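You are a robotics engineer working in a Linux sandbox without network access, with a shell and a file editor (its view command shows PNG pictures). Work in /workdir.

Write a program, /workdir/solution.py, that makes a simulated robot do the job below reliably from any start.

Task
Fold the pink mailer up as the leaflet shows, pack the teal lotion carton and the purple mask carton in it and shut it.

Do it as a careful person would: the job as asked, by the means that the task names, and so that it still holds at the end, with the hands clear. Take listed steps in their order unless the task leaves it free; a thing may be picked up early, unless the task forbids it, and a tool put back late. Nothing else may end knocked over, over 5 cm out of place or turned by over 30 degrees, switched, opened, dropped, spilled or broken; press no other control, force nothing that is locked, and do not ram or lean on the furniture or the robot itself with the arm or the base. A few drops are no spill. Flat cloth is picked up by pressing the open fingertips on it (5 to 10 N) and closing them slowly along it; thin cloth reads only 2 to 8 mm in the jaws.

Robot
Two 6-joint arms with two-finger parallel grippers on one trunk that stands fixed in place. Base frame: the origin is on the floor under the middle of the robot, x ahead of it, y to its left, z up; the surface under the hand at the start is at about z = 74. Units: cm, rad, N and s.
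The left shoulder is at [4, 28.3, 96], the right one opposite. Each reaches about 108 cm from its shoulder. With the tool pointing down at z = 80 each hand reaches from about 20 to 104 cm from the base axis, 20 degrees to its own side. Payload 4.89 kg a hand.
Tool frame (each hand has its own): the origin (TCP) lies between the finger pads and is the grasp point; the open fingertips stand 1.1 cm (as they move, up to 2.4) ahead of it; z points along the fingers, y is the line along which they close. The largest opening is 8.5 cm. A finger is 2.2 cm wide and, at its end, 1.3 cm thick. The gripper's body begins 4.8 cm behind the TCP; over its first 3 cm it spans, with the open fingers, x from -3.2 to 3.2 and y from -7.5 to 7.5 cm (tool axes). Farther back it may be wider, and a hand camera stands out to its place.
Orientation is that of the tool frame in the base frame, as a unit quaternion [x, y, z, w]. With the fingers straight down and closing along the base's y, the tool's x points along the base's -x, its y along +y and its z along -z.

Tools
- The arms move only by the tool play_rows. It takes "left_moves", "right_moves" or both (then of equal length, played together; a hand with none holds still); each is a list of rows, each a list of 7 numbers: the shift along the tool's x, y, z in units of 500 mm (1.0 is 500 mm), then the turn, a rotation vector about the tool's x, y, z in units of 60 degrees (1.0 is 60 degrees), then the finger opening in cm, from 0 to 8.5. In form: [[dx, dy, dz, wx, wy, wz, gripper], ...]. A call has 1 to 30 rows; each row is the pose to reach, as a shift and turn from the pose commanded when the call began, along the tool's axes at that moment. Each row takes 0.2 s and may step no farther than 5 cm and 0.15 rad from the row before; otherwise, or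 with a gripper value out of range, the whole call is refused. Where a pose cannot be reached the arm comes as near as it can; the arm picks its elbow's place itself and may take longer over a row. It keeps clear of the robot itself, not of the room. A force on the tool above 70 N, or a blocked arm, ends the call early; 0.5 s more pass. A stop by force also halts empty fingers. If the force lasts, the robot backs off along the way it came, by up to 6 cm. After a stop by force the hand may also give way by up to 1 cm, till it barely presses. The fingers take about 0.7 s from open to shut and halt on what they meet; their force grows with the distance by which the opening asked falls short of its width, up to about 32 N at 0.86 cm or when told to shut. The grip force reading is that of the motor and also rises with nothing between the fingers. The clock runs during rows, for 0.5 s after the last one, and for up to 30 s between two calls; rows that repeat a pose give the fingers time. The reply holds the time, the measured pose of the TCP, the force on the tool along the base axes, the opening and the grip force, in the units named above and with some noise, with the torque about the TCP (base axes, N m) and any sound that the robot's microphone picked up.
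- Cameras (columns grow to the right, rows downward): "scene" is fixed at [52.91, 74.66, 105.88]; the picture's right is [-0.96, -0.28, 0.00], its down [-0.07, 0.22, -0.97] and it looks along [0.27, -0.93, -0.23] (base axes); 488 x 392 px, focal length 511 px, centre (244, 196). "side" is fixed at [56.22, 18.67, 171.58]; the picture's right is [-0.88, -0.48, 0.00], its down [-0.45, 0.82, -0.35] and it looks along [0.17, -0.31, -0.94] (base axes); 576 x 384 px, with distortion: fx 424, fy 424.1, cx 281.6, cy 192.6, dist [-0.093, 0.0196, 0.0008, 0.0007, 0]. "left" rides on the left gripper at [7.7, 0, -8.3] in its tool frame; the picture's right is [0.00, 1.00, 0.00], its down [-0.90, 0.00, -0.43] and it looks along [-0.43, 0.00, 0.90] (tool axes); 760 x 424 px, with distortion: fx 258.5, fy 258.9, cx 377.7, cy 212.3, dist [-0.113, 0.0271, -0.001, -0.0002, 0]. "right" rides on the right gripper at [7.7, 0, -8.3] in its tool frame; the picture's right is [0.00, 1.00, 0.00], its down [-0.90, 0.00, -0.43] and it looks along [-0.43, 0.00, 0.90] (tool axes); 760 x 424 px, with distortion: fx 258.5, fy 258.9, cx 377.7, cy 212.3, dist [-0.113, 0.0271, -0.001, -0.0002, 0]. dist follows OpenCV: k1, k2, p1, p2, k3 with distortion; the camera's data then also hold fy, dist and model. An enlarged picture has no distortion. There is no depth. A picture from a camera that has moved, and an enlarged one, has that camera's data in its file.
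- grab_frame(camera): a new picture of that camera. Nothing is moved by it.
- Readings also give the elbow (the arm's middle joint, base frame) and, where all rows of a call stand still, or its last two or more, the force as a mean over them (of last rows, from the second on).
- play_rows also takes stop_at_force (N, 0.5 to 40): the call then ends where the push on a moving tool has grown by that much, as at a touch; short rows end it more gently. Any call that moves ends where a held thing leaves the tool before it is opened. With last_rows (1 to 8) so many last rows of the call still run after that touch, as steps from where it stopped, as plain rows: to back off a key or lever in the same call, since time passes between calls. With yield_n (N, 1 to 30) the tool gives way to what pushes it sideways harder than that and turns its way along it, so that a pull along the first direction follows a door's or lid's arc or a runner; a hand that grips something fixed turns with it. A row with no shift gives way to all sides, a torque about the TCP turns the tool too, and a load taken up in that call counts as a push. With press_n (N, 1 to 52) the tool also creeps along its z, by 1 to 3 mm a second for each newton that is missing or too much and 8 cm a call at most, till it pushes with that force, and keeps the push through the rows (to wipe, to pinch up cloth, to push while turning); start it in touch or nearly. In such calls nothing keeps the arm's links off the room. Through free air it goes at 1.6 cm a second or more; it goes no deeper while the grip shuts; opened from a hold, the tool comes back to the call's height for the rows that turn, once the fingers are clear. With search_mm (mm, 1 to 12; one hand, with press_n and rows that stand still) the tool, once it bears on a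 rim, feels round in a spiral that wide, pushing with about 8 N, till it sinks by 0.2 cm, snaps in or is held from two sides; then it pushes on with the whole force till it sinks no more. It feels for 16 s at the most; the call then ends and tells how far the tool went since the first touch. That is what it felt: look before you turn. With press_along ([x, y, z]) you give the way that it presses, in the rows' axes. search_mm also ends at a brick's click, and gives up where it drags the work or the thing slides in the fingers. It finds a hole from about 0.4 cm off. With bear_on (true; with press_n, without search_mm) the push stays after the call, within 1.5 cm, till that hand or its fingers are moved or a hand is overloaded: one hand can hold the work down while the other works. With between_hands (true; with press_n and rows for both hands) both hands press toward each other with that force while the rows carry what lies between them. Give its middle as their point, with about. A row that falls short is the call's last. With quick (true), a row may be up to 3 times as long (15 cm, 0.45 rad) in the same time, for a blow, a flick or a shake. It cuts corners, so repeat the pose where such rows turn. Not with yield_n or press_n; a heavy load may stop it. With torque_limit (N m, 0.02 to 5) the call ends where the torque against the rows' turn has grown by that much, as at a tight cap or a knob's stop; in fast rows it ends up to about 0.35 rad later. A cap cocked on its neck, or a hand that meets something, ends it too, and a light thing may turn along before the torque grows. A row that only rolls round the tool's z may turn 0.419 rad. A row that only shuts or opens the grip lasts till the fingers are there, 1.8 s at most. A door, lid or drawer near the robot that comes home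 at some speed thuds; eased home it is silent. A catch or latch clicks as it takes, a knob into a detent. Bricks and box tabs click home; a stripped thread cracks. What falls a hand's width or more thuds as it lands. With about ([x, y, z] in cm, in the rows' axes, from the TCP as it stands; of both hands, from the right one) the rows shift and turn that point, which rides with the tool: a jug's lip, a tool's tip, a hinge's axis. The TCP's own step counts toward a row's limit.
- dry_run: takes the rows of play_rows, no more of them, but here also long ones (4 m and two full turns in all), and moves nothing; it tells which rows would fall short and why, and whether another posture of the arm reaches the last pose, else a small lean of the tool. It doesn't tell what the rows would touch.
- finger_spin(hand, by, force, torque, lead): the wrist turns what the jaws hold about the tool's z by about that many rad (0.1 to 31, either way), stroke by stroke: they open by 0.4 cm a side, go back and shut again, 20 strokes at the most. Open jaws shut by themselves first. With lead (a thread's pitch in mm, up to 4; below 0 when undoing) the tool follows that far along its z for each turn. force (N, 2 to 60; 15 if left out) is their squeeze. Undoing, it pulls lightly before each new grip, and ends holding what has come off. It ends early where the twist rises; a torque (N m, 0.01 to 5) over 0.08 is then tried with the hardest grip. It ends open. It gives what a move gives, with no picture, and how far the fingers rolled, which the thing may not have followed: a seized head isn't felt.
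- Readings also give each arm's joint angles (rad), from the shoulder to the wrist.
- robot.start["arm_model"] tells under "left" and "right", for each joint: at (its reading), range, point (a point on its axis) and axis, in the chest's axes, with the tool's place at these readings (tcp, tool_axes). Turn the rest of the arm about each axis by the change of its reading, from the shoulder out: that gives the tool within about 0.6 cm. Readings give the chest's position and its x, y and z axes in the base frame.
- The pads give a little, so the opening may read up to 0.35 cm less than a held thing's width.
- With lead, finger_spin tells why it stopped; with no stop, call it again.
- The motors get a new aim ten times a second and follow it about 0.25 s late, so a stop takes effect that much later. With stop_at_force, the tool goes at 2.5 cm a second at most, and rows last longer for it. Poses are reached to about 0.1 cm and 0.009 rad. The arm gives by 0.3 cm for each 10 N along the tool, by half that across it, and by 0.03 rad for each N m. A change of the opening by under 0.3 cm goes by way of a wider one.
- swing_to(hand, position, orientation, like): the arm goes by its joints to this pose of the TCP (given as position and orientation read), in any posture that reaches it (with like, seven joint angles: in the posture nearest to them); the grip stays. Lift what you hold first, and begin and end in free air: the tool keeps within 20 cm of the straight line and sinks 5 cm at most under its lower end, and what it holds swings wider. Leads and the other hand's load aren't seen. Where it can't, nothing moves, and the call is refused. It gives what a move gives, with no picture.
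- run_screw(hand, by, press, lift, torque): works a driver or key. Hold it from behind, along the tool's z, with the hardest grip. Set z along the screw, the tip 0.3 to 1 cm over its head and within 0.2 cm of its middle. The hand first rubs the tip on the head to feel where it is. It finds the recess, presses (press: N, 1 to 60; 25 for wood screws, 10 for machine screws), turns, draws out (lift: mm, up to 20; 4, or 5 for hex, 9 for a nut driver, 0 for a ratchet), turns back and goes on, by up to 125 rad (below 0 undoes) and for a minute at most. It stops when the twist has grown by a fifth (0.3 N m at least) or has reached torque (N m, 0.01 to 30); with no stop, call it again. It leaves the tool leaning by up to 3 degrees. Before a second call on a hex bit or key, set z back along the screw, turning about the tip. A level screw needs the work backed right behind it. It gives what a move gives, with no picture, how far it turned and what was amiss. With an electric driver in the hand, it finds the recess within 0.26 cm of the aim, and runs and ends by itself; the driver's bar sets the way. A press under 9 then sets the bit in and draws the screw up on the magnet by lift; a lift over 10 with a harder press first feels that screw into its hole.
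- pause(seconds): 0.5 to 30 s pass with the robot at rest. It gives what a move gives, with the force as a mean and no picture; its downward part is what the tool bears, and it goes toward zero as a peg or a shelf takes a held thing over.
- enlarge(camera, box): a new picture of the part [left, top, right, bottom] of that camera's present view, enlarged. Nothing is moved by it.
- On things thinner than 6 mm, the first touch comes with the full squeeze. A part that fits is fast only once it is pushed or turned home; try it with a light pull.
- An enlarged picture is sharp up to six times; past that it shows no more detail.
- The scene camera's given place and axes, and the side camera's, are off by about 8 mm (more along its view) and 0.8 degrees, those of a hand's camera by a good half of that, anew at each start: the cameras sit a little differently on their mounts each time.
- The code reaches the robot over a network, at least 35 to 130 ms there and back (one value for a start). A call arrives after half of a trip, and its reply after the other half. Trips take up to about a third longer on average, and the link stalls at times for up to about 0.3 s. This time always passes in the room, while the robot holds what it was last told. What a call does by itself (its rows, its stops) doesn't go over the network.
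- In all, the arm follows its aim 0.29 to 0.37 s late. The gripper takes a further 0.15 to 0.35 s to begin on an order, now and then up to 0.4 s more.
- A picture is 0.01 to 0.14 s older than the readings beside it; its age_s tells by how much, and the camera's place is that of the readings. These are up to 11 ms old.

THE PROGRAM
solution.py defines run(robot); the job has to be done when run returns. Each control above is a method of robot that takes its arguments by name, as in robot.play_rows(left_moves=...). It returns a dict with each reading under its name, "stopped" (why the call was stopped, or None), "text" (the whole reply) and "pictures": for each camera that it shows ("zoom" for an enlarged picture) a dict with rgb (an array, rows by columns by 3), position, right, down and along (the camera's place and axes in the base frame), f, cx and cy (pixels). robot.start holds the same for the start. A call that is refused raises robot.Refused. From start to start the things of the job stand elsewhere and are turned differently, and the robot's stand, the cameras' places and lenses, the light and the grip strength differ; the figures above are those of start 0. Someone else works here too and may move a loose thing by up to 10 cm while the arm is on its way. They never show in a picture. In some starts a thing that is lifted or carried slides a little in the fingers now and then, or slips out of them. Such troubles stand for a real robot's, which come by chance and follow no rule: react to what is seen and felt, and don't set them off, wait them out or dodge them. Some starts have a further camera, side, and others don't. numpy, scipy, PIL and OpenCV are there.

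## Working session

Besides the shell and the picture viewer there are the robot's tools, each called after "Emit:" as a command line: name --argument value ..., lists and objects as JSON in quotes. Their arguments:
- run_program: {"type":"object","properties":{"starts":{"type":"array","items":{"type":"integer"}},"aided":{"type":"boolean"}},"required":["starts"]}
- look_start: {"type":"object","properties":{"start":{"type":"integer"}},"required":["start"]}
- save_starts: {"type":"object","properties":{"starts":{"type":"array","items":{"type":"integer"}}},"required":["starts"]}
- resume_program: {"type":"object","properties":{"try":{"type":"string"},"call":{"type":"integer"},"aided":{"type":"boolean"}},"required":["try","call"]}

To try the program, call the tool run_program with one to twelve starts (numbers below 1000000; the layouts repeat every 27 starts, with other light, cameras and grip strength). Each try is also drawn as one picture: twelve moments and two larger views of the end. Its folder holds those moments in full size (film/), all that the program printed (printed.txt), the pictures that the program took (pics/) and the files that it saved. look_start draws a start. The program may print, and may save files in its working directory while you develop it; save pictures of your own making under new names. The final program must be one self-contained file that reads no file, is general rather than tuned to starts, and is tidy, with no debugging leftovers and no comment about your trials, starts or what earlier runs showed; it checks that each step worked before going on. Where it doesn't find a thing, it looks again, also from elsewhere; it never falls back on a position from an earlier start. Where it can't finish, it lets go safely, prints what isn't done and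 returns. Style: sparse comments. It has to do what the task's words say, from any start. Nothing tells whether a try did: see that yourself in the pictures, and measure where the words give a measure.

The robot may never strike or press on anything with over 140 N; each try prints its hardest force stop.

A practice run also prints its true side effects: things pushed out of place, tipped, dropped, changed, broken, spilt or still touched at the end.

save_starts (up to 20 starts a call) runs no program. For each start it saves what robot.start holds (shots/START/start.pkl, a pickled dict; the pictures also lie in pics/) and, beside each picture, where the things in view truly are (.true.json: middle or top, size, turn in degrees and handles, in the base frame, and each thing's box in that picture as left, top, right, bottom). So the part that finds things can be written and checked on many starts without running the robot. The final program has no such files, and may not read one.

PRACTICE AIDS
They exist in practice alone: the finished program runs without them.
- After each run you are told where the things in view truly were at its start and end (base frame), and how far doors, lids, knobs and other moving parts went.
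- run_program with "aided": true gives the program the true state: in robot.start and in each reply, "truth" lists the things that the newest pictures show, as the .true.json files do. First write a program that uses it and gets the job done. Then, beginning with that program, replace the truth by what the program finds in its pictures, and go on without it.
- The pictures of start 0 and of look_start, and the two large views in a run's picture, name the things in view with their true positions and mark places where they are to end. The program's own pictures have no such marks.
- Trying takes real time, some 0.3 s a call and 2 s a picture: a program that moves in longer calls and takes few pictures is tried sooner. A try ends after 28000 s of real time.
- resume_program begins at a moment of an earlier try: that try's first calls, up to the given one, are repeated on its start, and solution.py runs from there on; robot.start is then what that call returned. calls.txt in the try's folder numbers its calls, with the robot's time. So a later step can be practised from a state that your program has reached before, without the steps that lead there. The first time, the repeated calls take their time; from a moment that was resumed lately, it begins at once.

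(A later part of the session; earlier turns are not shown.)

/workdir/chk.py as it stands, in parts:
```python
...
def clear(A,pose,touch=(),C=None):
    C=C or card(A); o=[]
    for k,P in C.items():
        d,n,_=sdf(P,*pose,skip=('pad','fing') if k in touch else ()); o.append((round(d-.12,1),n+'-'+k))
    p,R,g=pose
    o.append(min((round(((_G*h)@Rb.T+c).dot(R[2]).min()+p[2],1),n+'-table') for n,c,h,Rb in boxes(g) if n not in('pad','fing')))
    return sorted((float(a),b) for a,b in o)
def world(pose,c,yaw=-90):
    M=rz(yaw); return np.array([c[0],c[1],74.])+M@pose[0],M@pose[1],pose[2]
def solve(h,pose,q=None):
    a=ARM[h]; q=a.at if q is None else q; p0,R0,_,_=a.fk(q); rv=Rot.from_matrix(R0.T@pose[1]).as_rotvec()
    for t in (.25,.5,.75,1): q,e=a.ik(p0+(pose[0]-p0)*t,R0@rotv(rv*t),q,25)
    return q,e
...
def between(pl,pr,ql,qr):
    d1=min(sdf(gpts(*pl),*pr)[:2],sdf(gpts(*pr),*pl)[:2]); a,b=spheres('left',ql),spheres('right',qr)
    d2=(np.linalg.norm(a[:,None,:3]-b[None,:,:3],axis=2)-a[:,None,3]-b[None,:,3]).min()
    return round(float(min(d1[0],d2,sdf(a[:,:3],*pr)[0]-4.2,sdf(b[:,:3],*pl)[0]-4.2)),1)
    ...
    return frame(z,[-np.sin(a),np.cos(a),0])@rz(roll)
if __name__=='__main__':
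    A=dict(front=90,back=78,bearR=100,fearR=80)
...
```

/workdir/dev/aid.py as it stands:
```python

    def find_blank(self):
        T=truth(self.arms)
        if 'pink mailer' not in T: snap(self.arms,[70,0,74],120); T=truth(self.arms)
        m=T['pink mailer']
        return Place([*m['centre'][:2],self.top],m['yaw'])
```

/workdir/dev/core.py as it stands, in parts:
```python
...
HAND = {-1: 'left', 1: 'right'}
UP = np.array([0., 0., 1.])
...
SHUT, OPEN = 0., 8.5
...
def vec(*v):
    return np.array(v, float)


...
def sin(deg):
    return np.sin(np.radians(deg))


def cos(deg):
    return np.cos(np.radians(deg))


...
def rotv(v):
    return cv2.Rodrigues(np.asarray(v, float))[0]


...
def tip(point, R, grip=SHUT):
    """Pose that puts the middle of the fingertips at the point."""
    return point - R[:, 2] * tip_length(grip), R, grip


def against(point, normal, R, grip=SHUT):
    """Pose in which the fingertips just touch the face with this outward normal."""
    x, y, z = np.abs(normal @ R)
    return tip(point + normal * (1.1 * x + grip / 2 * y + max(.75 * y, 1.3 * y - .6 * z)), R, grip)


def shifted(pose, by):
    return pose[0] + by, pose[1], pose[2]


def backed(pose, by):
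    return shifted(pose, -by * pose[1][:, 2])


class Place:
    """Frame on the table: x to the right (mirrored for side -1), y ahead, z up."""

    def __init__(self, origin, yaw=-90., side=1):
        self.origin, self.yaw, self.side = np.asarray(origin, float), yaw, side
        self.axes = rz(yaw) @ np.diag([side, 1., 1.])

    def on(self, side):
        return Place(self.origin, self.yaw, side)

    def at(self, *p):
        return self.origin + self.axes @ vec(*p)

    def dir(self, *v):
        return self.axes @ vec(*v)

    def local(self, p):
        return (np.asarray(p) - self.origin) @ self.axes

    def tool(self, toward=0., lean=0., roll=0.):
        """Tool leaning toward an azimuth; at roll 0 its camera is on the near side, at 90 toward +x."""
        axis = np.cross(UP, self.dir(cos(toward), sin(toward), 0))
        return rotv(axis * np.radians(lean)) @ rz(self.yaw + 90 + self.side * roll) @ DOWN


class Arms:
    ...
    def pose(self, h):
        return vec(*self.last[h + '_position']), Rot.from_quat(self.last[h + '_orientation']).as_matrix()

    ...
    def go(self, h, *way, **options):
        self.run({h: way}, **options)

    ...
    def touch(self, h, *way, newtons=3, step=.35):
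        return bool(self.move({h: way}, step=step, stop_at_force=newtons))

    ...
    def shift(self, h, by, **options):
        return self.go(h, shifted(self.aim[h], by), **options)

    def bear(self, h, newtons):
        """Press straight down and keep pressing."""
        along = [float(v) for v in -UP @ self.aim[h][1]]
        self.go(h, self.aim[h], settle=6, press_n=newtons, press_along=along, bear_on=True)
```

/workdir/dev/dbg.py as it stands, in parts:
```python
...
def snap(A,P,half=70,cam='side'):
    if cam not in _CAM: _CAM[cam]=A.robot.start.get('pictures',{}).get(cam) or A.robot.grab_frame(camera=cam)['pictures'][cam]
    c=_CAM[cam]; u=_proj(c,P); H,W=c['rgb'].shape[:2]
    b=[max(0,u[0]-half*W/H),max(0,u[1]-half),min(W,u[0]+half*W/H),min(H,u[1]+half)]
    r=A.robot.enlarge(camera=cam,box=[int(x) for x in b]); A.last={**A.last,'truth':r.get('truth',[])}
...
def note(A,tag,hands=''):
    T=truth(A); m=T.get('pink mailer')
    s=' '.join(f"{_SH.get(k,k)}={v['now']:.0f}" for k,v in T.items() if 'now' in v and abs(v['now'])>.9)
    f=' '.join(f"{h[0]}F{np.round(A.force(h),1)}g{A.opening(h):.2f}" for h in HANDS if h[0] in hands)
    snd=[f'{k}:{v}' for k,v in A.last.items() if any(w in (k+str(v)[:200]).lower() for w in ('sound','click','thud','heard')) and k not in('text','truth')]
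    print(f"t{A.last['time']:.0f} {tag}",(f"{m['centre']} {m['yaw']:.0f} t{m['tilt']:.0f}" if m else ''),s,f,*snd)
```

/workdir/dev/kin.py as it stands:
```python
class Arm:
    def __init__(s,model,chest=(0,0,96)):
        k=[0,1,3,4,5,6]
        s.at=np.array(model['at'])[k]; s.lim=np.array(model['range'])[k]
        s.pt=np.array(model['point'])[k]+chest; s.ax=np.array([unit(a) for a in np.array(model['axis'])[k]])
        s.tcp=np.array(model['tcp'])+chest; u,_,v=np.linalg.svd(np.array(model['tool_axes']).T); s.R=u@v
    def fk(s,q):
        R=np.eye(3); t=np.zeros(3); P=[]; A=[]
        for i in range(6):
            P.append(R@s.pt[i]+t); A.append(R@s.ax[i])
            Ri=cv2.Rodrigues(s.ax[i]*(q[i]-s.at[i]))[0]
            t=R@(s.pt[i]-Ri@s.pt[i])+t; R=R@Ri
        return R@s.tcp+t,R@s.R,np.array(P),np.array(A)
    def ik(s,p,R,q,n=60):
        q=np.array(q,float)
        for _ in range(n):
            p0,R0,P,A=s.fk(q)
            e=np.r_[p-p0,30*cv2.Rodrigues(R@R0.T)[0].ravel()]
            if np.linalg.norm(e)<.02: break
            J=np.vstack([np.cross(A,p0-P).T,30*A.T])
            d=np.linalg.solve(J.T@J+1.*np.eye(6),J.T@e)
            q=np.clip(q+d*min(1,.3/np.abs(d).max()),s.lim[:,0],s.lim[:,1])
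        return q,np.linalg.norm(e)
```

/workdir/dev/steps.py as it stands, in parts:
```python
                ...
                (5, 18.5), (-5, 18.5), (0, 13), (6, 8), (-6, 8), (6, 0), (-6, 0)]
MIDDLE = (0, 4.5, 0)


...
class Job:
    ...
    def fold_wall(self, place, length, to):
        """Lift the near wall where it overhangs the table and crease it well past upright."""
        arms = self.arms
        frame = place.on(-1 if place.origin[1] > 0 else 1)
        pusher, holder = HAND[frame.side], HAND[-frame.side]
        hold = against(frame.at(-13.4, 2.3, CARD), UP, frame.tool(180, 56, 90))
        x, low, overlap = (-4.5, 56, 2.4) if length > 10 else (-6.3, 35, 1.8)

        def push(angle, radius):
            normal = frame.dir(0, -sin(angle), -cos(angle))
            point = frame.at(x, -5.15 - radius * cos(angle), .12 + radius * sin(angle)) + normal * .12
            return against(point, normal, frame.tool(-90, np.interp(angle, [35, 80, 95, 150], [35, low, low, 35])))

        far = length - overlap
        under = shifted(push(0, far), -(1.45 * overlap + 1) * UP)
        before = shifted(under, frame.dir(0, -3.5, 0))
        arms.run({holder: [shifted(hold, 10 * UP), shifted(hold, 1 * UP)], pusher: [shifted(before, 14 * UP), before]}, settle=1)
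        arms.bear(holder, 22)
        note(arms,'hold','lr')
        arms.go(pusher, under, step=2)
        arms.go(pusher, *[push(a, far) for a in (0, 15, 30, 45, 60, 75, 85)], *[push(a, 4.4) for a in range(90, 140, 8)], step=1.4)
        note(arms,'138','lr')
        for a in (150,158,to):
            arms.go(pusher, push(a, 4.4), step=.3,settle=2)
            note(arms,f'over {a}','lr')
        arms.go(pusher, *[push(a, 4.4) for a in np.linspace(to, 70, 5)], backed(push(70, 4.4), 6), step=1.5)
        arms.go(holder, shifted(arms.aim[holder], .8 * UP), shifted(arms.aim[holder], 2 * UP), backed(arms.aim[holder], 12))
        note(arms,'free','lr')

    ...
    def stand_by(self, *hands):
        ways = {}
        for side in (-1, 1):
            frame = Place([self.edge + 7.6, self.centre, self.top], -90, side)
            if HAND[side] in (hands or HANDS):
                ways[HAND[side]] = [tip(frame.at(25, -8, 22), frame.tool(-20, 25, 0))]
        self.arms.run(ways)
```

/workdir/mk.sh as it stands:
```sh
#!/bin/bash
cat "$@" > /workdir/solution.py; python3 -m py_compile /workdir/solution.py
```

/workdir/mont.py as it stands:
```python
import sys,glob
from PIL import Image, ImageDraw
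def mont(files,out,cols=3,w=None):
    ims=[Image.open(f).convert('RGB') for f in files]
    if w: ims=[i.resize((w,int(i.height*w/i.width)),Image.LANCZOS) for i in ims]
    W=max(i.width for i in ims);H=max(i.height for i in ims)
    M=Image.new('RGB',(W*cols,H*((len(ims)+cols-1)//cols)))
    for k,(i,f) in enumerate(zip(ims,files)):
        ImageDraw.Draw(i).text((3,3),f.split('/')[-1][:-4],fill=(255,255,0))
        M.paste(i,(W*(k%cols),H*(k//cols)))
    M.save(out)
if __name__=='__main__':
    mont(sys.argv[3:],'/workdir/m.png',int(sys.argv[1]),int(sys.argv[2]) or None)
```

Emit:
resume_program --try "runs/018_start5" --call 22 --aided true

```text
start 5: the program ran to its end; ended at 107 s after 24 calls; force stops 0; side effects: none; picture: runs/019_start5/film.png
truly, at the start (base frame, cm): pink mailer middle [76.1, -19.8, 74.1], turned 76.0 degrees; teal lotion carton middle [84.9, 19.5, 74.9], turned -20.0 degrees; pink mailer inside top [75.7, -19.7, 74.3], turned 76.0 degrees; purple mask carton middle [84.9, -42.8, 74.9], turned -107.0 degrees; pink mailer right lid wing middle [62.6, -6.3, 74.1], turned to 0.0 degrees (shut 90.0, open 0.0); pink mailer right back ear middle [70.8, -7.5, 74.1], turned to 0.0 degrees (shut 90.0, open 0.0); pink mailer right inner wall middle [80.5, -1.8, 74.1], turned to -0.0 degrees (shut 90.0, open 0.0); pink mailer right wall top middle [79.7, -5.0, 74.1], turned to -0.0 degrees (shut 90.0, open 0.0); pink mailer left lid wing middle [58.0, -25.6, 74.1], turned to 0.0 degrees (shut 90.0, open 0.0); pink mailer tuck flap middle [52.9, -14.2, 74.1], turned to -0.0 degrees (shut 90.0, open 0.0); pink mailer lid middle [60.3, -16.0, 74.1], turned to -0.0 degrees (shut 90.0, open 0.0); pink mailer right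 outer wall middle [78.9, -8.3, 74.1], turned to -0.0 degrees (shut 90.0, open 0.0); pink mailer left back ear middle [65.7, -28.4, 74.1], turned to 0.0 degrees (shut 90.0, open 0.0); pink mailer back wall middle [68.1, -17.9, 74.1], turned to -0.0 degrees (shut 90.0, open 0.0); pink mailer left inner wall middle [71.7, -37.9, 74.1], turned to -0.0 degrees (shut 90.0, open 0.0); pink mailer left wall top middle [72.5, -34.7, 74.1], turned to -0.0 degrees (shut 90.0, open 0.0)
truly, at the end (base frame, cm): pink mailer middle [61.7, -4.1, 74.2], turned -86.0 degrees; teal lotion carton middle [84.9, 19.5, 74.9], turned -20.0 degrees; pink mailer inside top [62.1, -4.1, 74.3], turned -86.0 degrees; purple mask carton middle [84.9, -42.8, 74.9], turned -107.0 degrees; pink mailer left lid wing middle [68.1, 6.2, 85.1], turned to 0.1 degrees (shut 90.0, open 0.0); pink mailer left inner wall middle [60.6, 14.4, 74.2], turned to 0.1 degrees (shut 90.0, open 0.0); pink mailer left front ear middle [55.3, 6.3, 77.0], turned to -4.8 degrees (shut 90.0, open 0.0); pink mailer right front ear middle [56.6, -15.2, 77.0], turned to -4.8 degrees (shut 90.0, open 0.0); pink mailer left wall top middle [60.8, 11.2, 74.2], turned to 1.3 degrees (shut 90.0, open 0.0); pink mailer right lid wing middle [69.3, -13.6, 85.1], turned to 0.1 degrees (shut 90.0, open 0.0); pink mailer right inner wall middle [62.8, -22.6, 74.2], turned to 0.1 degrees (shut 90.0, open 0.0); pink mailer right wall top middle [62.6, -19.4, 74.2], turned to 1.1 degrees (shut 90.0, open 0.0); pink mailer left outer wall middle [61.0, 7.8, 74.2], turned to -0.0 degrees (shut 90.0, open 0.0); pink mailer left back ear middle [67.0, 7.0, 77.0], turned to -7.3 degrees (shut 90.0, open 0.0); pink mailer right outer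 wall middle [62.4, -16.0, 74.2], turned to 0.0 degrees (shut 90.0, open 0.0); pink mailer right back ear middle [68.3, -14.4, 77.0], turned to -7.3 degrees (shut 90.0, open 0.0)
truly, parts that move: pink mailer right lid wing turns from 90 (shut) to 0 (open) degrees: 0 at the start, 0 to 0.1 on the way, 0.1 at the end; pink mailer right back ear turns from 90 (shut) to 0 (open) degrees: 0 at the start, -22.4 to 0.1 on the way, -7.3 at the end; pink mailer right inner wall turns from 90 (shut) to 0 (open) degrees: -0 at the start, -0 to 0.1 on the way, 0.1 at the end; pink mailer right wall top turns from 90 (shut) to 0 (open) degrees: -0 at the start, -0.1 to 1.2 on the way, 1.1 at the end; pink mailer left lid wing turns from 90 (shut) to 0 (open) degrees: 0 at the start, 0 to 0.2 on the way, 0.1 at the end; pink mailer tuck flap turns from 90 (shut) to 0 (open) degrees: -0 at the start, -1.4 to 7.2 on the way, 0.9 at the end; pink mailer lid turns from 90 (shut) to 0 (open) degrees: -0 at the start, -0.7 to 7.7 on the way, 1.1 at the end; pink mailer right outer wall turns from 90 (shut) to 0 (open) degrees: -0 at the start, -0.1 to -0 on the way, 0 at the end
t59 pinched [69.4, -4.7, 74.1] 92 t0 T=7 L=2 rt=1 B=80 rbe=-7 lbe=-7 lF[-0.2 -0.  -0. ]g0.00 rF[ 0.1 -0.1  0.4]g0.27
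t72 turned [63.2, -4.1, 74.1] -90 t0 T=2 L=1 lbe=-7 B=87 rbe=-7 lF[0.3 0.4 0.3]g0.00 rF[-0.3  0.2  5.7]g0.27
t74 moved [60.8, -4.0, 74.1] -90 t0 T=1 L=1 lbe=-7 B=88 rbe=-7 lF[-0.5 -0.4 -0.3]g0.00 rF[ 0.1 -0.3  5.9]g0.27
t81 placed [60.7, -4.0, 74.1] -90 t0 rt=1 rbe=-7 lbe=-7 
t88 hold [60.8, -4.1, 74.2] -90 t0 lt=1 lbe=-7 B=81 L=1 lF[-3.6  0.  15.7]g0.00 rF[-0.2 -0.   0.1]g0.01
t93 138 [61.9, -4.1, 74.2] -87 t0 lt=2 lbe=-7 F=130 B=80 L=1 lF[ 4.4 -0.1 23.5]g0.00 rF[-1.  -0.8  3.3]g0.01
t95 over 150 [61.9, -4.1, 74.2] -87 t0 lt=2 lfe=-5 lbe=-7 F=139 B=80 L=1 rfe=-4 lF[ 4.5  0.1 22.7]g0.00 rF[-3.7 -0.4  5.5]g0.01
t96 over 158 [61.9, -4.1, 74.1] -87 t0 lt=2 lfe=-10 lbe=-7 F=142 B=80 L=1 rfe=-10 lF[ 4.6 -0.1 22.8]g0.00 rF[-5.2 -1.3  9.4]g0.01
t98 over 165 [61.9, -4.1, 74.1] -87 t0 lt=2 lfe=-17 lbe=-7 F=145 B=80 L=1 rfe=-17 lF[ 5.3 -0.  22.6]g0.00 rF[-6.8 -1.5 13.7]g0.01
t103 free [61.7, -4.1, 74.2] -86 t0 lfe=-5 F=82 lt=1 lbe=-7 rfe=-5 L=1 B=80 lF[ 0.2  0.1 -0.2]g0.00 rF[ 0.5  0.2 -1. ]g0.01
t107 end [61.7, -4.1, 74.2] -86 t0 lfe=-5 rfe=-5 lt=1 rt=1 lbe=-7 rbe=-7
```

```bash
cd /workdir; cat > ck2.py <<'E'
exec(open('/workdir/chk.py').read()); _tip=tip
exec(open('/workdir/dev/core.py').read())
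F=Place([0,0,0],0)
def rep(tag,A,pose,touch=(),other=None,c=(70,0),n=3):
    s=''
    if other is not None:
        wl,wr=world(other,c),world(pose,c); ql,el=solve('left',wl); qr,er=solve('right',wr); s=f'hands {between(wl,wr,ql,qr)} ik {el:.1f} {er:.1f}'
    print(tag,clear(A,pose,touch)[:n],s)
E
cat > t1.py <<'E'
exec(open('/workdir/ck2.py').read())
hold=tip(vec(-2.6,-5.15,2.8),F.tool(180,30,-90),.24)
A0=dict(front=90,back=88,lid=2,tuck=2)
rep('hold',A0,hold,('front',))
rep('hold open',dict(A0,front=80),tip(vec(-2.6,-5.15,2.8),F.tool(180,30,-90),4.5))
rep('hold rolled',dict(A0,outL=90,topL=90,inL=90,fearL=90,bearL=90),hold,('front',))
def ear(end,e,r=3.2):
    n=vec(sin(e),end*cos(e),0); P=vec(8.49+r*cos(e),end*(5.15-r*sin(e)),1.4)+.12*n
    if end>0:
        t=np.clip(40-e,-90,0); R=F.tool(t,np.interp(e,[60,130],[36,22]),90+t)
    else: R=F.tool(0,12,-20)
    return against(P,n,R)
for e in (-40,-20,0,20,40,60,80,100,120,140,155):
    rep(f'b{e}',dict(A0,bearR=e,fearR=-8),ear(1,e),('bearR',),hold)
for e in (-40,-20,0,30,60,90,120,140,155):
    rep(f'f{e}',dict(A0,bearR=88,fearR=e),ear(-1,e),('fearR',),hold)
E
python3 t1.py
```

```text
[[-0.71  0.   -0.71]
 [ 0.    1.    0.  ]
 [ 0.71  0.   -0.71]] [[ 0.71 -0.    0.71]
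 [-0.   -1.   -0.  ]
 [ 0.71  0.   -0.71]]
[(0.0, 'fing-fearR'), (0.9, 'pad-outR'), (1.1, 'pad-base'), (1.8, 'coup-front')] [(0.0, 'link-front'), (0.5, 'link-fearL'), (2.1, 'pad-base'), (3.9, 'coup-back')]
[0.13 0.81 1.59 2.51 0.88 1.74] 0.001339266044695822 [0.01 0.91 1.66 2.96 0.77 2.1 ] 0.00025932086790580983 11.3
hold [(0.0, 'link-front'), (1.6, 'link-fearL'), (2.0, 'pad-base')] 
hold open [(1.0, 'link-front'), (1.8, 'link-fearL'), (2.0, 'pad-base')] 
hold rolled [(0.0, 'link-front'), (1.1, 'coup-inL'), (1.1, 'coup-topL')] 
b-40 [(0.1, 'link-bearR'), (1.1, 'box-wingR'), (1.9, 'fing-back')] hands 14.9 ik 0.0 0.0
b-20 [(0.3, 'link-bearR'), (0.6, 'box-wingR'), (1.5, 'fing-outR')] hands 15.6 ik 0.0 0.0
b0 [(0.5, 'link-bearR'), (0.7, 'pad-outR'), (0.9, 'box-wingR')] hands 16.0 ik 0.0 0.0
b20 [(0.5, 'pad-outR'), (0.9, 'link-bearR'), (1.3, 'box-wingR')] hands 15.6 ik 0.0 0.0
b40 [(0.6, 'pad-outR'), (1.1, 'box-wingR'), (1.2, 'link-bearR')] hands 14.9 ik 0.0 0.0
b60 [(0.5, 'pad-outR'), (0.6, 'coup-fearR'), (1.3, 'link-bearR')] hands 12.8 ik 0.0 0.0
b80 [(-0.4, 'coup-fearR'), (-0.1, 'coup-front'), (0.6, 'pad-outR')] hands 9.4 ik 0.0 0.0
b100 [(-0.5, 'coup-front'), (0.6, 'pad-outR'), (0.8, 'pad-base')] hands 6.5 ik 0.0 0.0
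b120 [(0.7, 'pad-base'), (0.7, 'pad-outR'), (0.9, 'link-bearR')] hands 4.1 ik 0.0 0.0
b140 [(0.8, 'pad-base'), (0.9, 'link-bearR'), (1.2, 'pad-outR')] hands 2.9 ik 0.0 0.0
b155 [(0.8, 'pad-base'), (1.1, 'link-bearR'), (1.5, 'pad-back')] hands 2.4 ik 0.0 0.0
f-40 [(-0.5, 'link-fearR'), (0.8, 'knob-front'), (2.1, 'pad-outR')] hands 7.0 ik 0.0 0.0
f-20 [(-0.2, 'link-fearR'), (0.9, 'knob-front'), (1.5, 'pad-outR')] hands 8.0 ik 0.0 0.0
f0 [(-0.0, 'link-fearR'), (1.2, 'pad-outR'), (1.3, 'knob-front')] hands 8.6 ik 0.0 0.0
f30 [(0.3, 'knob-fearR'), (1.0, 'pad-outR'), (1.2, 'knob-front')] hands 9.0 ik 0.0 0.0
f60 [(0.4, 'knob-fearR'), (0.9, 'pad-outR'), (1.8, 'knob-front')] hands 8.4 ik 0.0 0.0
f90 [(0.5, 'knob-fearR'), (1.0, 'pad-outR'), (1.2, 'fing-bearR')] hands 7.4 ik 0.0 0.0
f120 [(0.1, 'link-fearR'), (0.6, 'link-bearR'), (1.0, 'pad-base')] hands 6.0 ik 0.0 0.0
f140 [(-0.0, 'link-fearR'), (1.0, 'link-front'), (1.0, 'pad-base')] hands 4.7 ik 0.0 0.0
f155 [(-0.3, 'link-fearR'), (0.3, 'link-front'), (1.0, 'pad-base')] hands 3.8 ik 0.0 0.0
```

```bash
cd /workdir; sed -i "s/^if __name__=='__main__':/if 0:/" chk.py; cat > t1.py <<'E'
exec(open('/workdir/ck2.py').read())
hold=tip(vec(-2.6,-5.15,2.8),F.tool(180,30,-90),.24)
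A0=dict(front=90,back=88,lid=2,tuck=2)
def ear(end,e,r=3.2):
    n=vec(sin(e),end*cos(e),0); P=vec(8.49+r*cos(e),end*(5.15-r*sin(e)),2.7)+.12*n
    if end>0:
        K=[-40,20,60,100,140]
        R=F.tool(np.interp(e,K,[0,0,-30,-60,-70]),np.interp(e,K,[42,40,28,20,18]),np.interp(e,K,[90,90,60,25,0]))
    else: R=F.tool(-20,12,0)
    return against(P,n,R)
for e in (-40,-20,0,20,40,60,80,100,120,140,155):
    rep(f'b{e}',dict(A0,bearR=e,fearR=-8),ear(1,e),('bearR',),hold)
for e in (-40,-20,0,30,60,90,120,140,155):
    rep(f'f{e}',dict(A0,bearR=88,fearR=e),ear(-1,e),('fearR',),hold)
E
python3 t1.py
```

```text
b-40 [(1.3, 'link-bearR'), (1.4, 'box-wingR'), (1.9, 'fing-back')] hands 15.0 ik 0.0 0.0
b-20 [(1.4, 'link-bearR'), (1.6, 'box-wingR'), (2.2, 'fing-back')] hands 15.7 ik 0.0 0.0
b0 [(1.6, 'link-bearR'), (1.8, 'pad-outR'), (2.0, 'box-wingR')] hands 16.0 ik 0.0 0.0
b20 [(1.8, 'pad-outR'), (1.9, 'link-bearR'), (2.2, 'box-wingR')] hands 15.6 ik 0.0 0.0
b40 [(1.4, 'box-wingR'), (1.8, 'pad-outR'), (1.9, 'link-bearR')] hands 14.3 ik 0.0 0.0
b60 [(1.2, 'box-wingR'), (1.2, 'coup-fearR'), (1.8, 'link-bearR')] hands 11.6 ik 0.0 0.0
b80 [(1.0, 'coup-front'), (1.1, 'coup-fearR'), (1.4, 'box-wingR')] hands 8.9 ik 0.0 0.0
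b100 [(1.4, 'box-wingR'), (1.5, 'coup-front'), (1.6, 'link-bearR')] hands 6.7 ik 0.0 0.0
b120 [(1.5, 'box-wingR'), (1.7, 'link-bearR'), (2.0, 'box-lid')] hands 5.3 ik 0.0 0.0
b140 [(1.3, 'box-lid'), (1.3, 'box-wingR'), (1.7, 'box-tuck')] hands 4.0 ik 0.0 0.0
b155 [(0.7, 'box-lid'), (0.7, 'box-wingR'), (1.1, 'box-tuck')] hands 3.2 ik 0.0 0.0
f-40 [(0.9, 'link-fearR'), (2.1, 'link-front'), (3.2, 'pad-outR')] hands 7.3 ik 0.0 0.0
f-20 [(0.9, 'link-fearR'), (1.9, 'fing-front'), (2.8, 'pad-outR')] hands 8.3 ik 0.0 0.0
f0 [(1.0, 'link-fearR'), (1.8, 'knob-front'), (2.4, 'pad-outR')] hands 8.9 ik 0.0 0.0
f30 [(1.3, 'link-fearR'), (2.0, 'knob-front'), (2.3, 'pad-outR')] hands 9.3 ik 0.0 0.0
f60 [(1.5, 'link-fearR'), (1.6, 'knob-front'), (2.3, 'pad-outR')] hands 8.7 ik 0.0 0.0
f90 [(0.9, 'link-fearR'), (1.4, 'link-front'), (1.5, 'pad-bearR')] hands 7.1 ik 0.0 0.0
f120 [(0.6, 'link-fearR'), (1.0, 'pad-bearR'), (1.5, 'link-front')] hands 5.8 ik 0.0 0.0
f140 [(0.6, 'link-fearR'), (1.3, 'fing-bearR'), (1.3, 'link-front')] hands 4.8 ik 0.0 0.0
f155 [(0.4, 'link-fearR'), (0.7, 'link-front'), (2.0, 'fing-bearR')] hands 4.0 ik 0.0 0.0
```

```bash
cd /workdir; python3 - <<'E'
s=open('dev/steps.py').read()
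s=s.replace("far = length - overlap\n","far = length - overlap + .9\n")
s=s.replace("(1.45 * overlap + 1)","(1.45 * overlap + 1.2)")
s+='''
    def hold_front(self, box, side):
        """The hand opposite the working side pinches the front wall and presses the box down."""
        arms, frame, hand = self.arms, box.on(side), HAND[-side]
        pinch = tip(frame.at(-2.7, -5.15, 2.8), frame.tool(180, 30, -90), 4.5)
        arms.go(hand, shifted(backed(pinch, 9), frame.dir(0, -1, 0)), shifted(backed(pinch, 5), frame.dir(0, -.5, 0)), pinch, step=2.5, settle=2)
        print('pinch',arms.grip(hand, SHUT))
        arms.bear(hand, 14)
        note(arms,'held','lr')

    def let_go(self, hand, opening=4.5):
        arms = self.arms
        arms.grip(hand, opening)
        arms.go(hand, backed(arms.aim[hand], 9), step=2.5)

    def fold_ears(self, box, side):
        arms, frame, hand = self.arms, box.on(side), HAND[side]

        def push(end, angle, radius=3.2):
            normal = frame.dir(sin(angle), end * cos(angle), 0)
            point = frame.at(8.49 + radius * cos(angle), end * (5.15 - radius * sin(angle)), 2.7) + normal * .12
            if end < 0:
                return against(point, normal, frame.tool(-20, 12))
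            toward, lean, roll = (np.interp(angle, [-40, 20, 60, 100, 140], v) for v in
                                  ([0, 0, -30, -60, -70], [42, 40, 28, 20, 20], [90, 90, 60, 25, 0]))
            return against(point, normal, frame.tool(toward, lean, roll))

        start = shifted(push(1, -20), frame.dir(0, 2, 0))
        outside = shifted(start, frame.dir(6, 0, 2))
        arms.go(hand, shifted(outside, frame.dir(3, -6, 6)), outside, start, step=2.5)
        arms.go(hand, *[push(1, a) for a in range(-20, 161, 15)], step=.8, settle=2)
        note(arms,'back ear over','lr')
        arms.go(hand, *[push(1, a) for a in (140, 120, 100, 80)], shifted(push(1, 75), frame.dir(2, 0, 0)), step=1.2)
        note(arms,'back ear free','lr')
        start = shifted(push(-1, -20), frame.dir(0, -2, 0))
        arms.go(hand, shifted(arms.aim[hand], frame.dir(0, -2, 7)), shifted(start, 7 * UP), start, step=2.5)
        arms.go(hand, *[push(-1, a) for a in range(-20, 156, 16)], step=.8, settle=2)
        note(arms,'front ear over','lr')
        out = shifted(push(-1, 75), frame.dir(1.5, 0, 0))
        arms.go(hand, *[push(-1, a) for a in (140, 120, 100, 80)], out, shifted(out, frame.dir(2, 0, 7)), step=1.5)
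        note(arms,'front ear free','lr')

    def roll_side(self, box, side, other_rolled):
        arms, frame, hand, holder = self.arms, box.on(side), HAND[side], HAND[-side]

        def lead(x, z, lean, grip):
            """Pose with the tip of the finger nearer the box at (x, z)."""
            R = rotv(np.cross(UP, frame.dir(1, 0, 0)) * np.radians(lean)) @ frame.tool(-90, 10)
            return tip(frame.at(x, -.6, z) + frame.dir(cos(lean), 0, -sin(lean)) * (grip / 2 + .375), R, grip)

        def raising(angle):
            lean, grip = np.interp(angle, [20, 90], [45, 28]), np.interp(angle, [45, 90], [0, 5.5])
            return lead(8.82 + 10.2 * cos(angle) + .5 * sin(angle), .12 + 10.2 * sin(angle) - .3 * cos(angle), lean, grip)

        def tucking(angle):
            lean, first = np.interp(angle, [0, 90, 135, 170], [28, 22, 12, 0]), min(angle, 90)
            gap = .12 + .375 * abs(cos(angle + lean))
            x = 8.82 - .68 * sin(first) - 4.1 * sin(angle) + gap * cos(angle)
            z = 6.22 + .68 * cos(first) + 4.1 * cos(angle) + gap * sin(angle)
            return lead(x, z + .2, lean, 5.5 if angle < 70 else min(5.5, (9.05 - x) / cos(lean) - .375))

        level = (*arms.pose(holder), SHUT)
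        pivot = frame.at(-8.9 if other_rolled else -21.5, 0, 0)

        def tilted(part):
            angle = part * 5.6 / np.linalg.norm(frame.at(21.6, 0, 0) - pivot)
            R = rotv(np.cross(frame.dir(1, 0, 0), UP) * angle)
            return pivot + R @ (level[0] - pivot), R @ level[1], SHUT

        under = lead(19.4, 2.5, 45, SHUT)
        outside = shifted(under, frame.dir(5.5, 0, 0))
        arms.go(hand, shifted(outside, 8 * UP), outside)
        arms.go(holder, tilted(.5), tilted(1), step=.6, settle=1)
        note(arms,'tilted','lr')
        arms.go(hand, under, step=1.5)
        arms.go(holder, tilted(.5), level, step=.6)
        arms.bear(holder, 16)
        note(arms,'down','lr')
        arms.go(hand, *[raising(a) for a in range(20, 91, 10)], step=1.2)
        note(arms,'up','lr')
        for part in ((15,30,45),(60,75,90),(105,120,135),(145,155),(165,172),(180,)):
            arms.go(hand, *[tucking(a) for a in part], step=.5, settle=2)
            note(arms,f'tuck {part[-1]}','lr')
        arms.grip(hand, .4)
        note(arms,'squeezed','lr')
        snap(arms,frame.at(6,0,3),45)
        arms.grip(hand, 3)
        note(arms,'opened','lr')
        arms.shift(hand, 8 * UP, step=2)
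'''
open('dev/steps.py','w').write(s)
E
cat > dev/main.py <<'E'

def run(robot):
    j=Job(robot); j.edge=53; j.centre=-4; A=j.arms
    for side in (1,-1):
        j.hold_front(j.find_blank(),side)
        b=j.find_blank(); snap(A,b.on(side).at(5,0,3),36)
        j.fold_ears(b,side)
        if side==1:
            j.let_go('left'); j.stand_by()
    snap(A,b.on(-1).at(6,0,3),42)
    j.roll_side(j.find_blank(),-1,False)
    snap(A,b.origin+8*UP,110,'scene'); snap(A,b.origin,50); note(A,'end')
E
./mk.sh dev/core.py dev/dbg.py dev/steps.py dev/aid.py dev/main.py; tail -2 runs/019_start5/calls.txt
```

```text
45 107.0 s enlarge
46 107.2 s enlarge
```

Emit:
resume_program --try "runs/019_start5" --call 46 --aided true

```text
start 5: the program ran to its end; ended at 218 s after 46 calls; force stops 0; side effects: care box front is still touched; picture: runs/020_start5/film.png
truly, at the start (base frame, cm): pink mailer middle [76.1, -19.8, 74.1], turned 76.0 degrees; teal lotion carton middle [84.9, 19.5, 74.9], turned -20.0 degrees; pink mailer inside top [75.7, -19.7, 74.3], turned 76.0 degrees; purple mask carton middle [84.9, -42.8, 74.9], turned -107.0 degrees; pink mailer right lid wing middle [62.6, -6.3, 74.1], turned to 0.0 degrees (shut 90.0, open 0.0); pink mailer right back ear middle [70.8, -7.5, 74.1], turned to 0.0 degrees (shut 90.0, open 0.0); pink mailer right inner wall middle [80.5, -1.8, 74.1], turned to -0.0 degrees (shut 90.0, open 0.0); pink mailer right wall top middle [79.7, -5.0, 74.1], turned to -0.0 degrees (shut 90.0, open 0.0); pink mailer left lid wing middle [58.0, -25.6, 74.1], turned to 0.0 degrees (shut 90.0, open 0.0); pink mailer tuck flap middle [52.9, -14.2, 74.1], turned to -0.0 degrees (shut 90.0, open 0.0); pink mailer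 lid middle [60.3, -16.0, 74.1], turned to -0.0 degrees (shut 90.0, open 0.0); pink mailer right outer wall middle [78.9, -8.3, 74.1], turned to -0.0 degrees (shut 90.0, open 0.0); pink mailer left back ear middle [65.7, -28.4, 74.1], turned to 0.0 degrees (shut 90.0, open 0.0); pink mailer back wall middle [68.1, -17.9, 74.1], turned to -0.0 degrees (shut 90.0, open 0.0); pink mailer left inner wall middle [71.7, -37.9, 74.1], turned to -0.0 degrees (shut 90.0, open 0.0); pink mailer left wall top middle [72.5, -34.7, 74.1], turned to -0.0 degrees (shut 90.0, open 0.0)
truly, at the end (base frame, cm): pink mailer middle [62.1, -4.0, 74.2], turned -86.0 degrees; teal lotion carton middle [84.9, 19.5, 74.9], turned -20.0 degrees; pink mailer inside top [62.5, -3.9, 74.3], turned -86.0 degrees; purple mask carton middle [84.9, -42.8, 74.9], turned -107.0 degrees; pink mailer front wall middle [56.9, -4.3, 77.2], turned to 89.5 degrees (shut 90.0, open 0.0); pink mailer right front ear middle [59.6, -13.7, 77.1], turned to 62.3 degrees (shut 90.0, open 0.0); pink mailer left front ear middle [58.1, 5.5, 77.1], turned to 56.9 degrees (shut 90.0, open 0.0); pink mailer left lid wing middle [69.6, 6.5, 84.8], turned to 0.1 degrees (shut 90.0, open 0.0); pink mailer left back ear middle [65.2, 5.2, 77.6], turned to 80.2 degrees (shut 90.0, open 0.0); pink mailer right outer wall middle [62.9, -15.8, 74.2], turned to 0.8 degrees (shut 90.0, open 0.0); pink mailer right back ear middle [66.5, -12.6, 77.6], turned to 77.9 degrees (shut 90.0, open 0.0); pink mailer back wall middle [68.1, -3.5, 77.1], turned to 73.6 degrees (shut 90.0, open 0.0); pink mailer left inner wall middle [60.9, 12.8, 77.3], turned to -0.0 degrees (shut 90.0, open 0.0); pink mailer left outer wall middle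 [61.2, 7.9, 74.2], turned to 0.0 degrees (shut 90.0, open 0.0); pink mailer lid middle [70.3, -3.4, 84.8], turned to 0.5 degrees (shut 90.0, open 0.0); pink mailer right wall top middle [63.1, -19.2, 74.3], turned to 1.1 degrees (shut 90.0, open 0.0)
truly, parts that move: pink mailer right lid wing turns from 90 (shut) to 0 (open) degrees: 0 at the start, 0 to 0.1 on the way, 0.1 at the end; pink mailer right back ear turns from 90 (shut) to 0 (open) degrees: 0 at the start, -7.3 to 147.4 on the way, 77.9 at the end; pink mailer right inner wall turns from 90 (shut) to 0 (open) degrees: -0 at the start, -0 to 0.1 on the way, 0.1 at the end; pink mailer right wall top turns from 90 (shut) to 0 (open) degrees: -0 at the start, -0 to 1.2 on the way, 1.1 at the end; pink mailer left lid wing turns from 90 (shut) to 0 (open) degrees: 0 at the start, 0 to 0.1 on the way, 0.1 at the end; pink mailer tuck flap turns from 90 (shut) to 0 (open) degrees: -0 at the start, -0 to 6.6 on the way, 1.2 at the end; pink mailer lid turns from 90 (shut) to 0 (open) degrees: -0 at the start, -0 to 2.5 on the way, 0.5 at the end; pink mailer right outer wall turns from 90 (shut) to 0 (open) degrees: -0 at the start, -0 to 5.1 on the way, 0.8 at the end
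F=90 rbe=78 lfe=-5 rt=1 B=73 lt=1 lbe=-7 lF[-1.6  1.3 12.6]g0.32 rF[ 0.7 -0.7  0. ]g0.00
t143 front ear free [61.8, -4.0, 74.2] -86 t0 F=90 lfe=-5 rfe=62 B=73 rt=1 rbe=78 lt=1 lbe=-7 lF[-1.7  1.9 14.3]g0.32 rF[-1.2  0.3  0. ]g0.00
pinch 0.28
t158 held [62.0, -4.1, 74.2] -86 t0 F=90 rfe=62 rbe=78 B=72 rt=1 lfe=-5 lbe=-7 lF[ 0.  -0.2 -0.2]g0.00 rF[-1.2  0.6 12.4]g0.28
t171 back ear over [62.0, -4.1, 74.1] -86 t0 lbe=151 F=90 rfe=62 B=75 lfe=-5 lt=1 rbe=78 lF[-0.5  0.3  0.3]g0.00 rF[-1.   0.1 13.8]g0.28
t174 back ear free [62.0, -4.1, 74.1] -86 t0 F=90 lt=1 lbe=80 rfe=62 lfe=-5 rbe=78 B=74 rt=1 lF[ 0.   1.  -0.7]g0.00 rF[-1.8 -0.3 14.5]g0.28
t183 front ear over [62.1, -4.2, 74.1] -87 t0 lfe=141 F=90 lbe=80 rfe=62 lt=1 rbe=78 B=74 rt=1 lF[0.6 1.1 0.5]g0.00 rF[-0.2 -1.4 14.2]g0.33
t186 front ear free [62.0, -3.9, 74.2] -86 t0 F=90 rfe=62 lfe=59 rbe=78 lbe=80 B=74 rt=1 lF[0.1 0.9 0.2]g0.00 rF[-1.7  4.3 14.2]g0.28
t190 tilted [62.0, -4.1, 75.8] -86 t8 F=86 rfe=62 ro=5 rbe=78 B=74 rt=1 lfe=59 lbe=80 lF[-0.2  0.3 -0.1]g0.00 rF[-0.2  0.   0.7]g0.33
t195 down [62.0, -4.0, 74.1] -86 t0 li=13 F=90 rfe=62 lt=14 lo=7 rbe=78 B=74 lfe=59 rt=1 lbe=80 lF[ 0.4  1.6 -0.7]g0.00 rF[-4.  -2.8 16.2]g0.27
t199 up [62.1, -4.0, 74.1] -86 t0 F=90 li=10 rfe=62 lfe=59 lt=78 lbe=80 lo=7 rbe=78 B=74 rt=1 lF[-0.3  1.3  0.8]g5.56 rF[-1.  -1.4 13.2]g0.27
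t202 tuck 45 [62.1, -4.0, 74.2] -86 t0 F=90 rfe=62 lfe=60 li=9 lbe=80 lo=2 rbe=78 lt=108 B=74 rt=1 lF[0.5 0.5 0.6]g5.51 rF[-1.  -1.7 17. ]g0.27
t206 tuck 90 [62.1, -4.0, 74.1] -86 t0 F=90 lfe=50 lbe=80 rfe=62 lt=59 rbe=78 B=74 lF[ 0.1 -0.1 -0.1]g5.10 rF[-0.9 -1.6 16.7]g0.27
t208 tuck 135 [62.1, -4.0, 74.1] -86 t0 lfe=45 F=90 lbe=80 rfe=62 lt=59 rbe=78 B=74 rt=1 lF[ 0.2  0.2 -0. ]g3.84 rF[-1.2 -1.9 17. ]g0.27
t209 tuck 155 [62.1, -4.0, 74.2] -86 t0 lfe=49 F=89 lbe=80 rfe=62 lt=59 rbe=78 B=74 rt=1 lF[1.8 1.4 2.3]g2.78 rF[-1.4 -2.  17. ]g0.27
t211 tuck 172 [62.1, -4.0, 74.2] -86 t0 lfe=54 F=90 lbe=80 rfe=62 lt=59 rbe=78 B=74 rt=1 lF[2.8 2.7 4.6]g1.62 rF[-1.3 -2.1 16.7]g0.27
t212 tuck 180 [62.1, -4.0, 74.2] -86 t0 lfe=55 F=90 lbe=80 rfe=62 lt=59 rbe=78 B=74 rt=1 lF[2.2 1.3 6.9]g1.04 rF[-1.1 -2.1 16.8]g0.27
t214 squeezed [62.0, -4.0, 74.2] -86 t0 lfe=59 F=89 lbe=80 rfe=62 lt=59 rbe=78 B=74 rt=1 lF[3.7 2.4 6. ]g0.50 rF[-1.7 -2.1 16.8]g0.33
t216 opened [62.0, -4.0, 74.2] -86 t0 lfe=45 F=90 lbe=80 rfe=62 lt=59 rbe=78 B=74 rt=1 lF[0.5 0.  0.2]g3.05 rF[-1.4 -1.9 16.7]g0.33
t218 end [62.1, -4.0, 74.2] -86 t0 F=90 rfe=62 lfe=57 lbe=80 rbe=78 B=74 rt=1
```

```bash
cd /workdir; head -8 runs/020_start5/printed.txt | cut -c1-170; ls runs/020_start5/pics | tr '\n' ' '; cat runs/020_start5/calls.txt | sed -n '47,100p' | awk '{printf "%s:%s%s ",$1,$2,substr($4,1,1)}'; python3 mont.py 3 480 runs/020_start5/pics/*zoom*.png
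```

```text
pinch 0.29
t115 held [61.6, -4.1, 74.2] -86 t0 F=90 lfe=-5 B=78 lbe=-7 lt=1 rfe=-5 rbe=-7 lF[-2.9  0.5 13.1]g0.29 rF[-0.1  0.  -0. ]g0.00
t128 back ear over [61.7, -4.0, 74.1] -86 t0 rbe=147 F=90 lfe=-5 B=73 rfe=-5 rt=1 lt=1 lF[-2.4  1.7 13.1]g0.29 rF[ 0.  -0.7  0.2]g0.00
t131 back ear free [61.7, -4.0, 74.1] -86 t0 F=90 rt=1 rbe=78 lfe=-5 rfe=-5 B=73 lt=1 lbe=-7 lF[-1.4  0.7 14.4]g0.29 rF[0.5 0.3 0. ]g0.00
t140 front ear over [61.8, -4.0, 74.2] -85 t0 rfe=138 F=90 rbe=78 lfe=-5 rt=1 B=73 lt=1 lbe=-7 lF[-1.6  1.3 12.6]g0.32 rF[ 0.7 -0.7  0. ]g0.00
t143 front ear free [61.8, -4.0, 74.2] -86 t0 F=90 lfe=-5 rfe=62 B=73 rt=1 rbe=78 lt=1 lbe=-7 lF[-1.7  1.9 14.3]g0.32 rF[-1.2  0.3  0. ]g0.00
pinch 0.28
t158 held [62.0, -4.1, 74.2] -86 t0 F=90 rfe=62 rbe=78 B=72 rt=1 lfe=-5 lbe=-7 lF[ 0.  -0.2 -0.2]g0.00 rF[-1.2  0.6 12.4]g0.28
066_zoom.json 066_zoom.png 071_side.json 071_side.png 072_zoom.json 072_zoom.png 091_zoom.json 091_zoom.png 102_zoom.json 102_zoom.png 118_zoom.json 118_zoom.png 121_scene.json 121_scene.png 122_zoom.json 122_zoom.png 123_zoom.json 123_zoom.png 47:110.8p 48:112.7p 49:114.8p 50:114.9g 51:115.0e 52:119.9p 53:126.6p 54:127.9p 55:130.8p 56:134.3p 57:139.8p 58:142.7p 59:144.6p 60:146.1p 61:149.4p 62:154.3p 63:156.2p 64:158.3p 65:158.4e 66:163.1p 67:169.8p 68:171.2p 69:174.1p 70:177.6p 71:183.1p 72:186.0p 73:186.1e 74:188.4p 75:190.1p 76:191.6p 77:193.1p 78:195.2p 79:198.9p 80:202.0p 81:205.6p 82:207.9p 83:209.4p 84:210.9p 85:212.2p 86:213.5p 87:213.6e 88:216.1p 89:217.6p 90:217.7g 91:217.8e 92:217.8e 
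```

View /workdir/m.png

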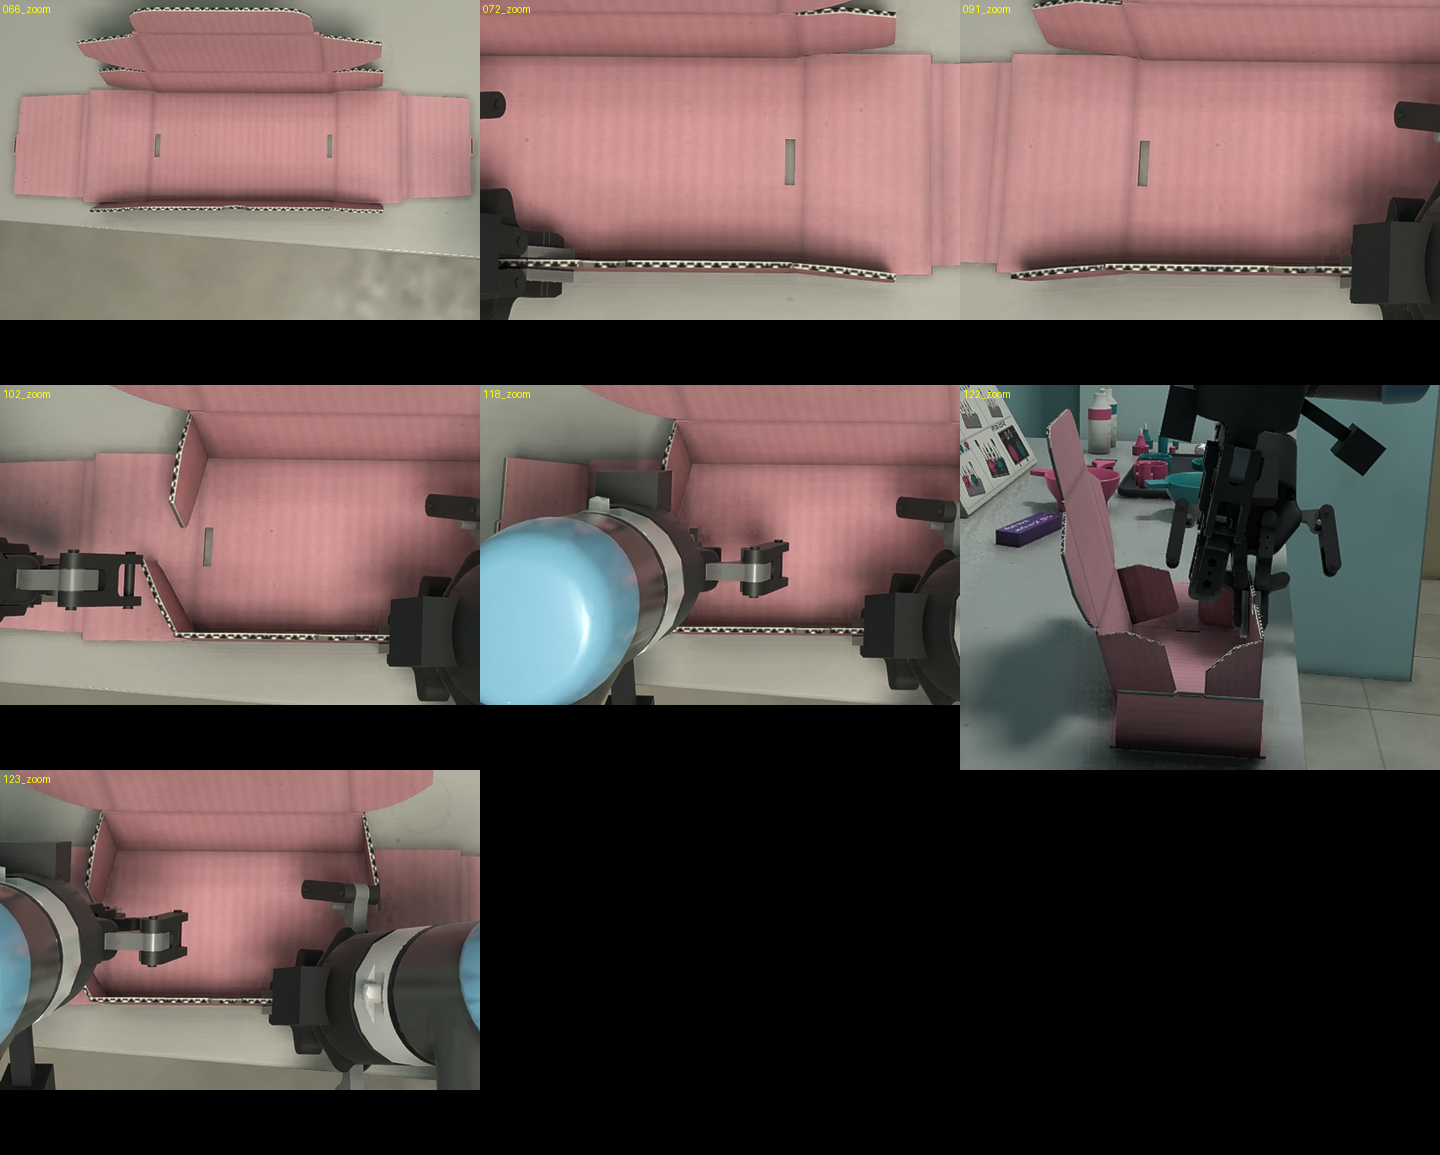

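```bash
cd /workdir; python3 - <<'E'
s=open('dev/steps.py').read()
s=s.replace("""        pinch = tip(frame.at(-2.7, -5.15, 2.8), frame.tool(180, 30, -90), 4.5)
""","""        pinch = swung(tip(frame.at(-2.7, -5.15, 2.8), frame.tool(180, 30, -90), 4.5), box.at(0, -5.15, .12), box.dir(1, 0, 0), SLACK)
""")
s=s.replace("MIDDLE = (0, 4.5, 0)","MIDDLE = (0, 4.5, 0)\nSLACK = 10")
s=s.replace("""            point = frame.at(8.49 + radius * cos(angle), end * (5.15 - radius * sin(angle)), 2.7) + normal * .12
""","""            point = frame.at(8.49 + radius * cos(angle), end * (5.6 - radius * sin(angle)), 2.7) + normal * .12
""")
s=s.replace("""        arms.go(hand, *[push(1, a) for a in range(-20, 161, 15)], step=.8, settle=2)""","""        arms.go(hand, *[push(1, a) for a in np.linspace(-20, 158, 13)], step=.8, settle=2)""")
s=s.replace("""        arms.go(hand, *[push(-1, a) for a in range(-20, 156, 16)], step=.8, settle=2)
        note(arms,'front ear over','lr')
""","""        arms.go(hand, *[push(-1, a) for a in range(-20, 141, 16)], step=.8)
        arms.touch(hand, *[push(-1, a) for a in (160, 175, 190, 200)], newtons=5)
        note(arms,'front ear over','lr')
""")
s=s.replace("""        note(arms,'up','lr')
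""","""        note(arms,'up','lr')
        arms.go(holder, swung(arms.aim[holder], box.at(0, -5.15, .12), box.dir(1, 0, 0), -SLACK - 1), step=.5, turn=.05)
        arms.bear(holder, 16)
        note(arms,'front upright','lr')
""")
open('dev/steps.py','w').write(s)
s=open('dev/core.py').read()
s=s.replace("""class Place:""",'''def swung(pose, pivot, axis, deg):
    R = rotv(axis * np.radians(deg))
    return pivot + R @ (pose[0] - pivot), R @ pose[1], pose[2]


class Place:''')
open('dev/core.py','w').write(s)
E
./mk.sh dev/core.py dev/dbg.py dev/steps.py dev/aid.py dev/main.py
```

```text
(no output)
```

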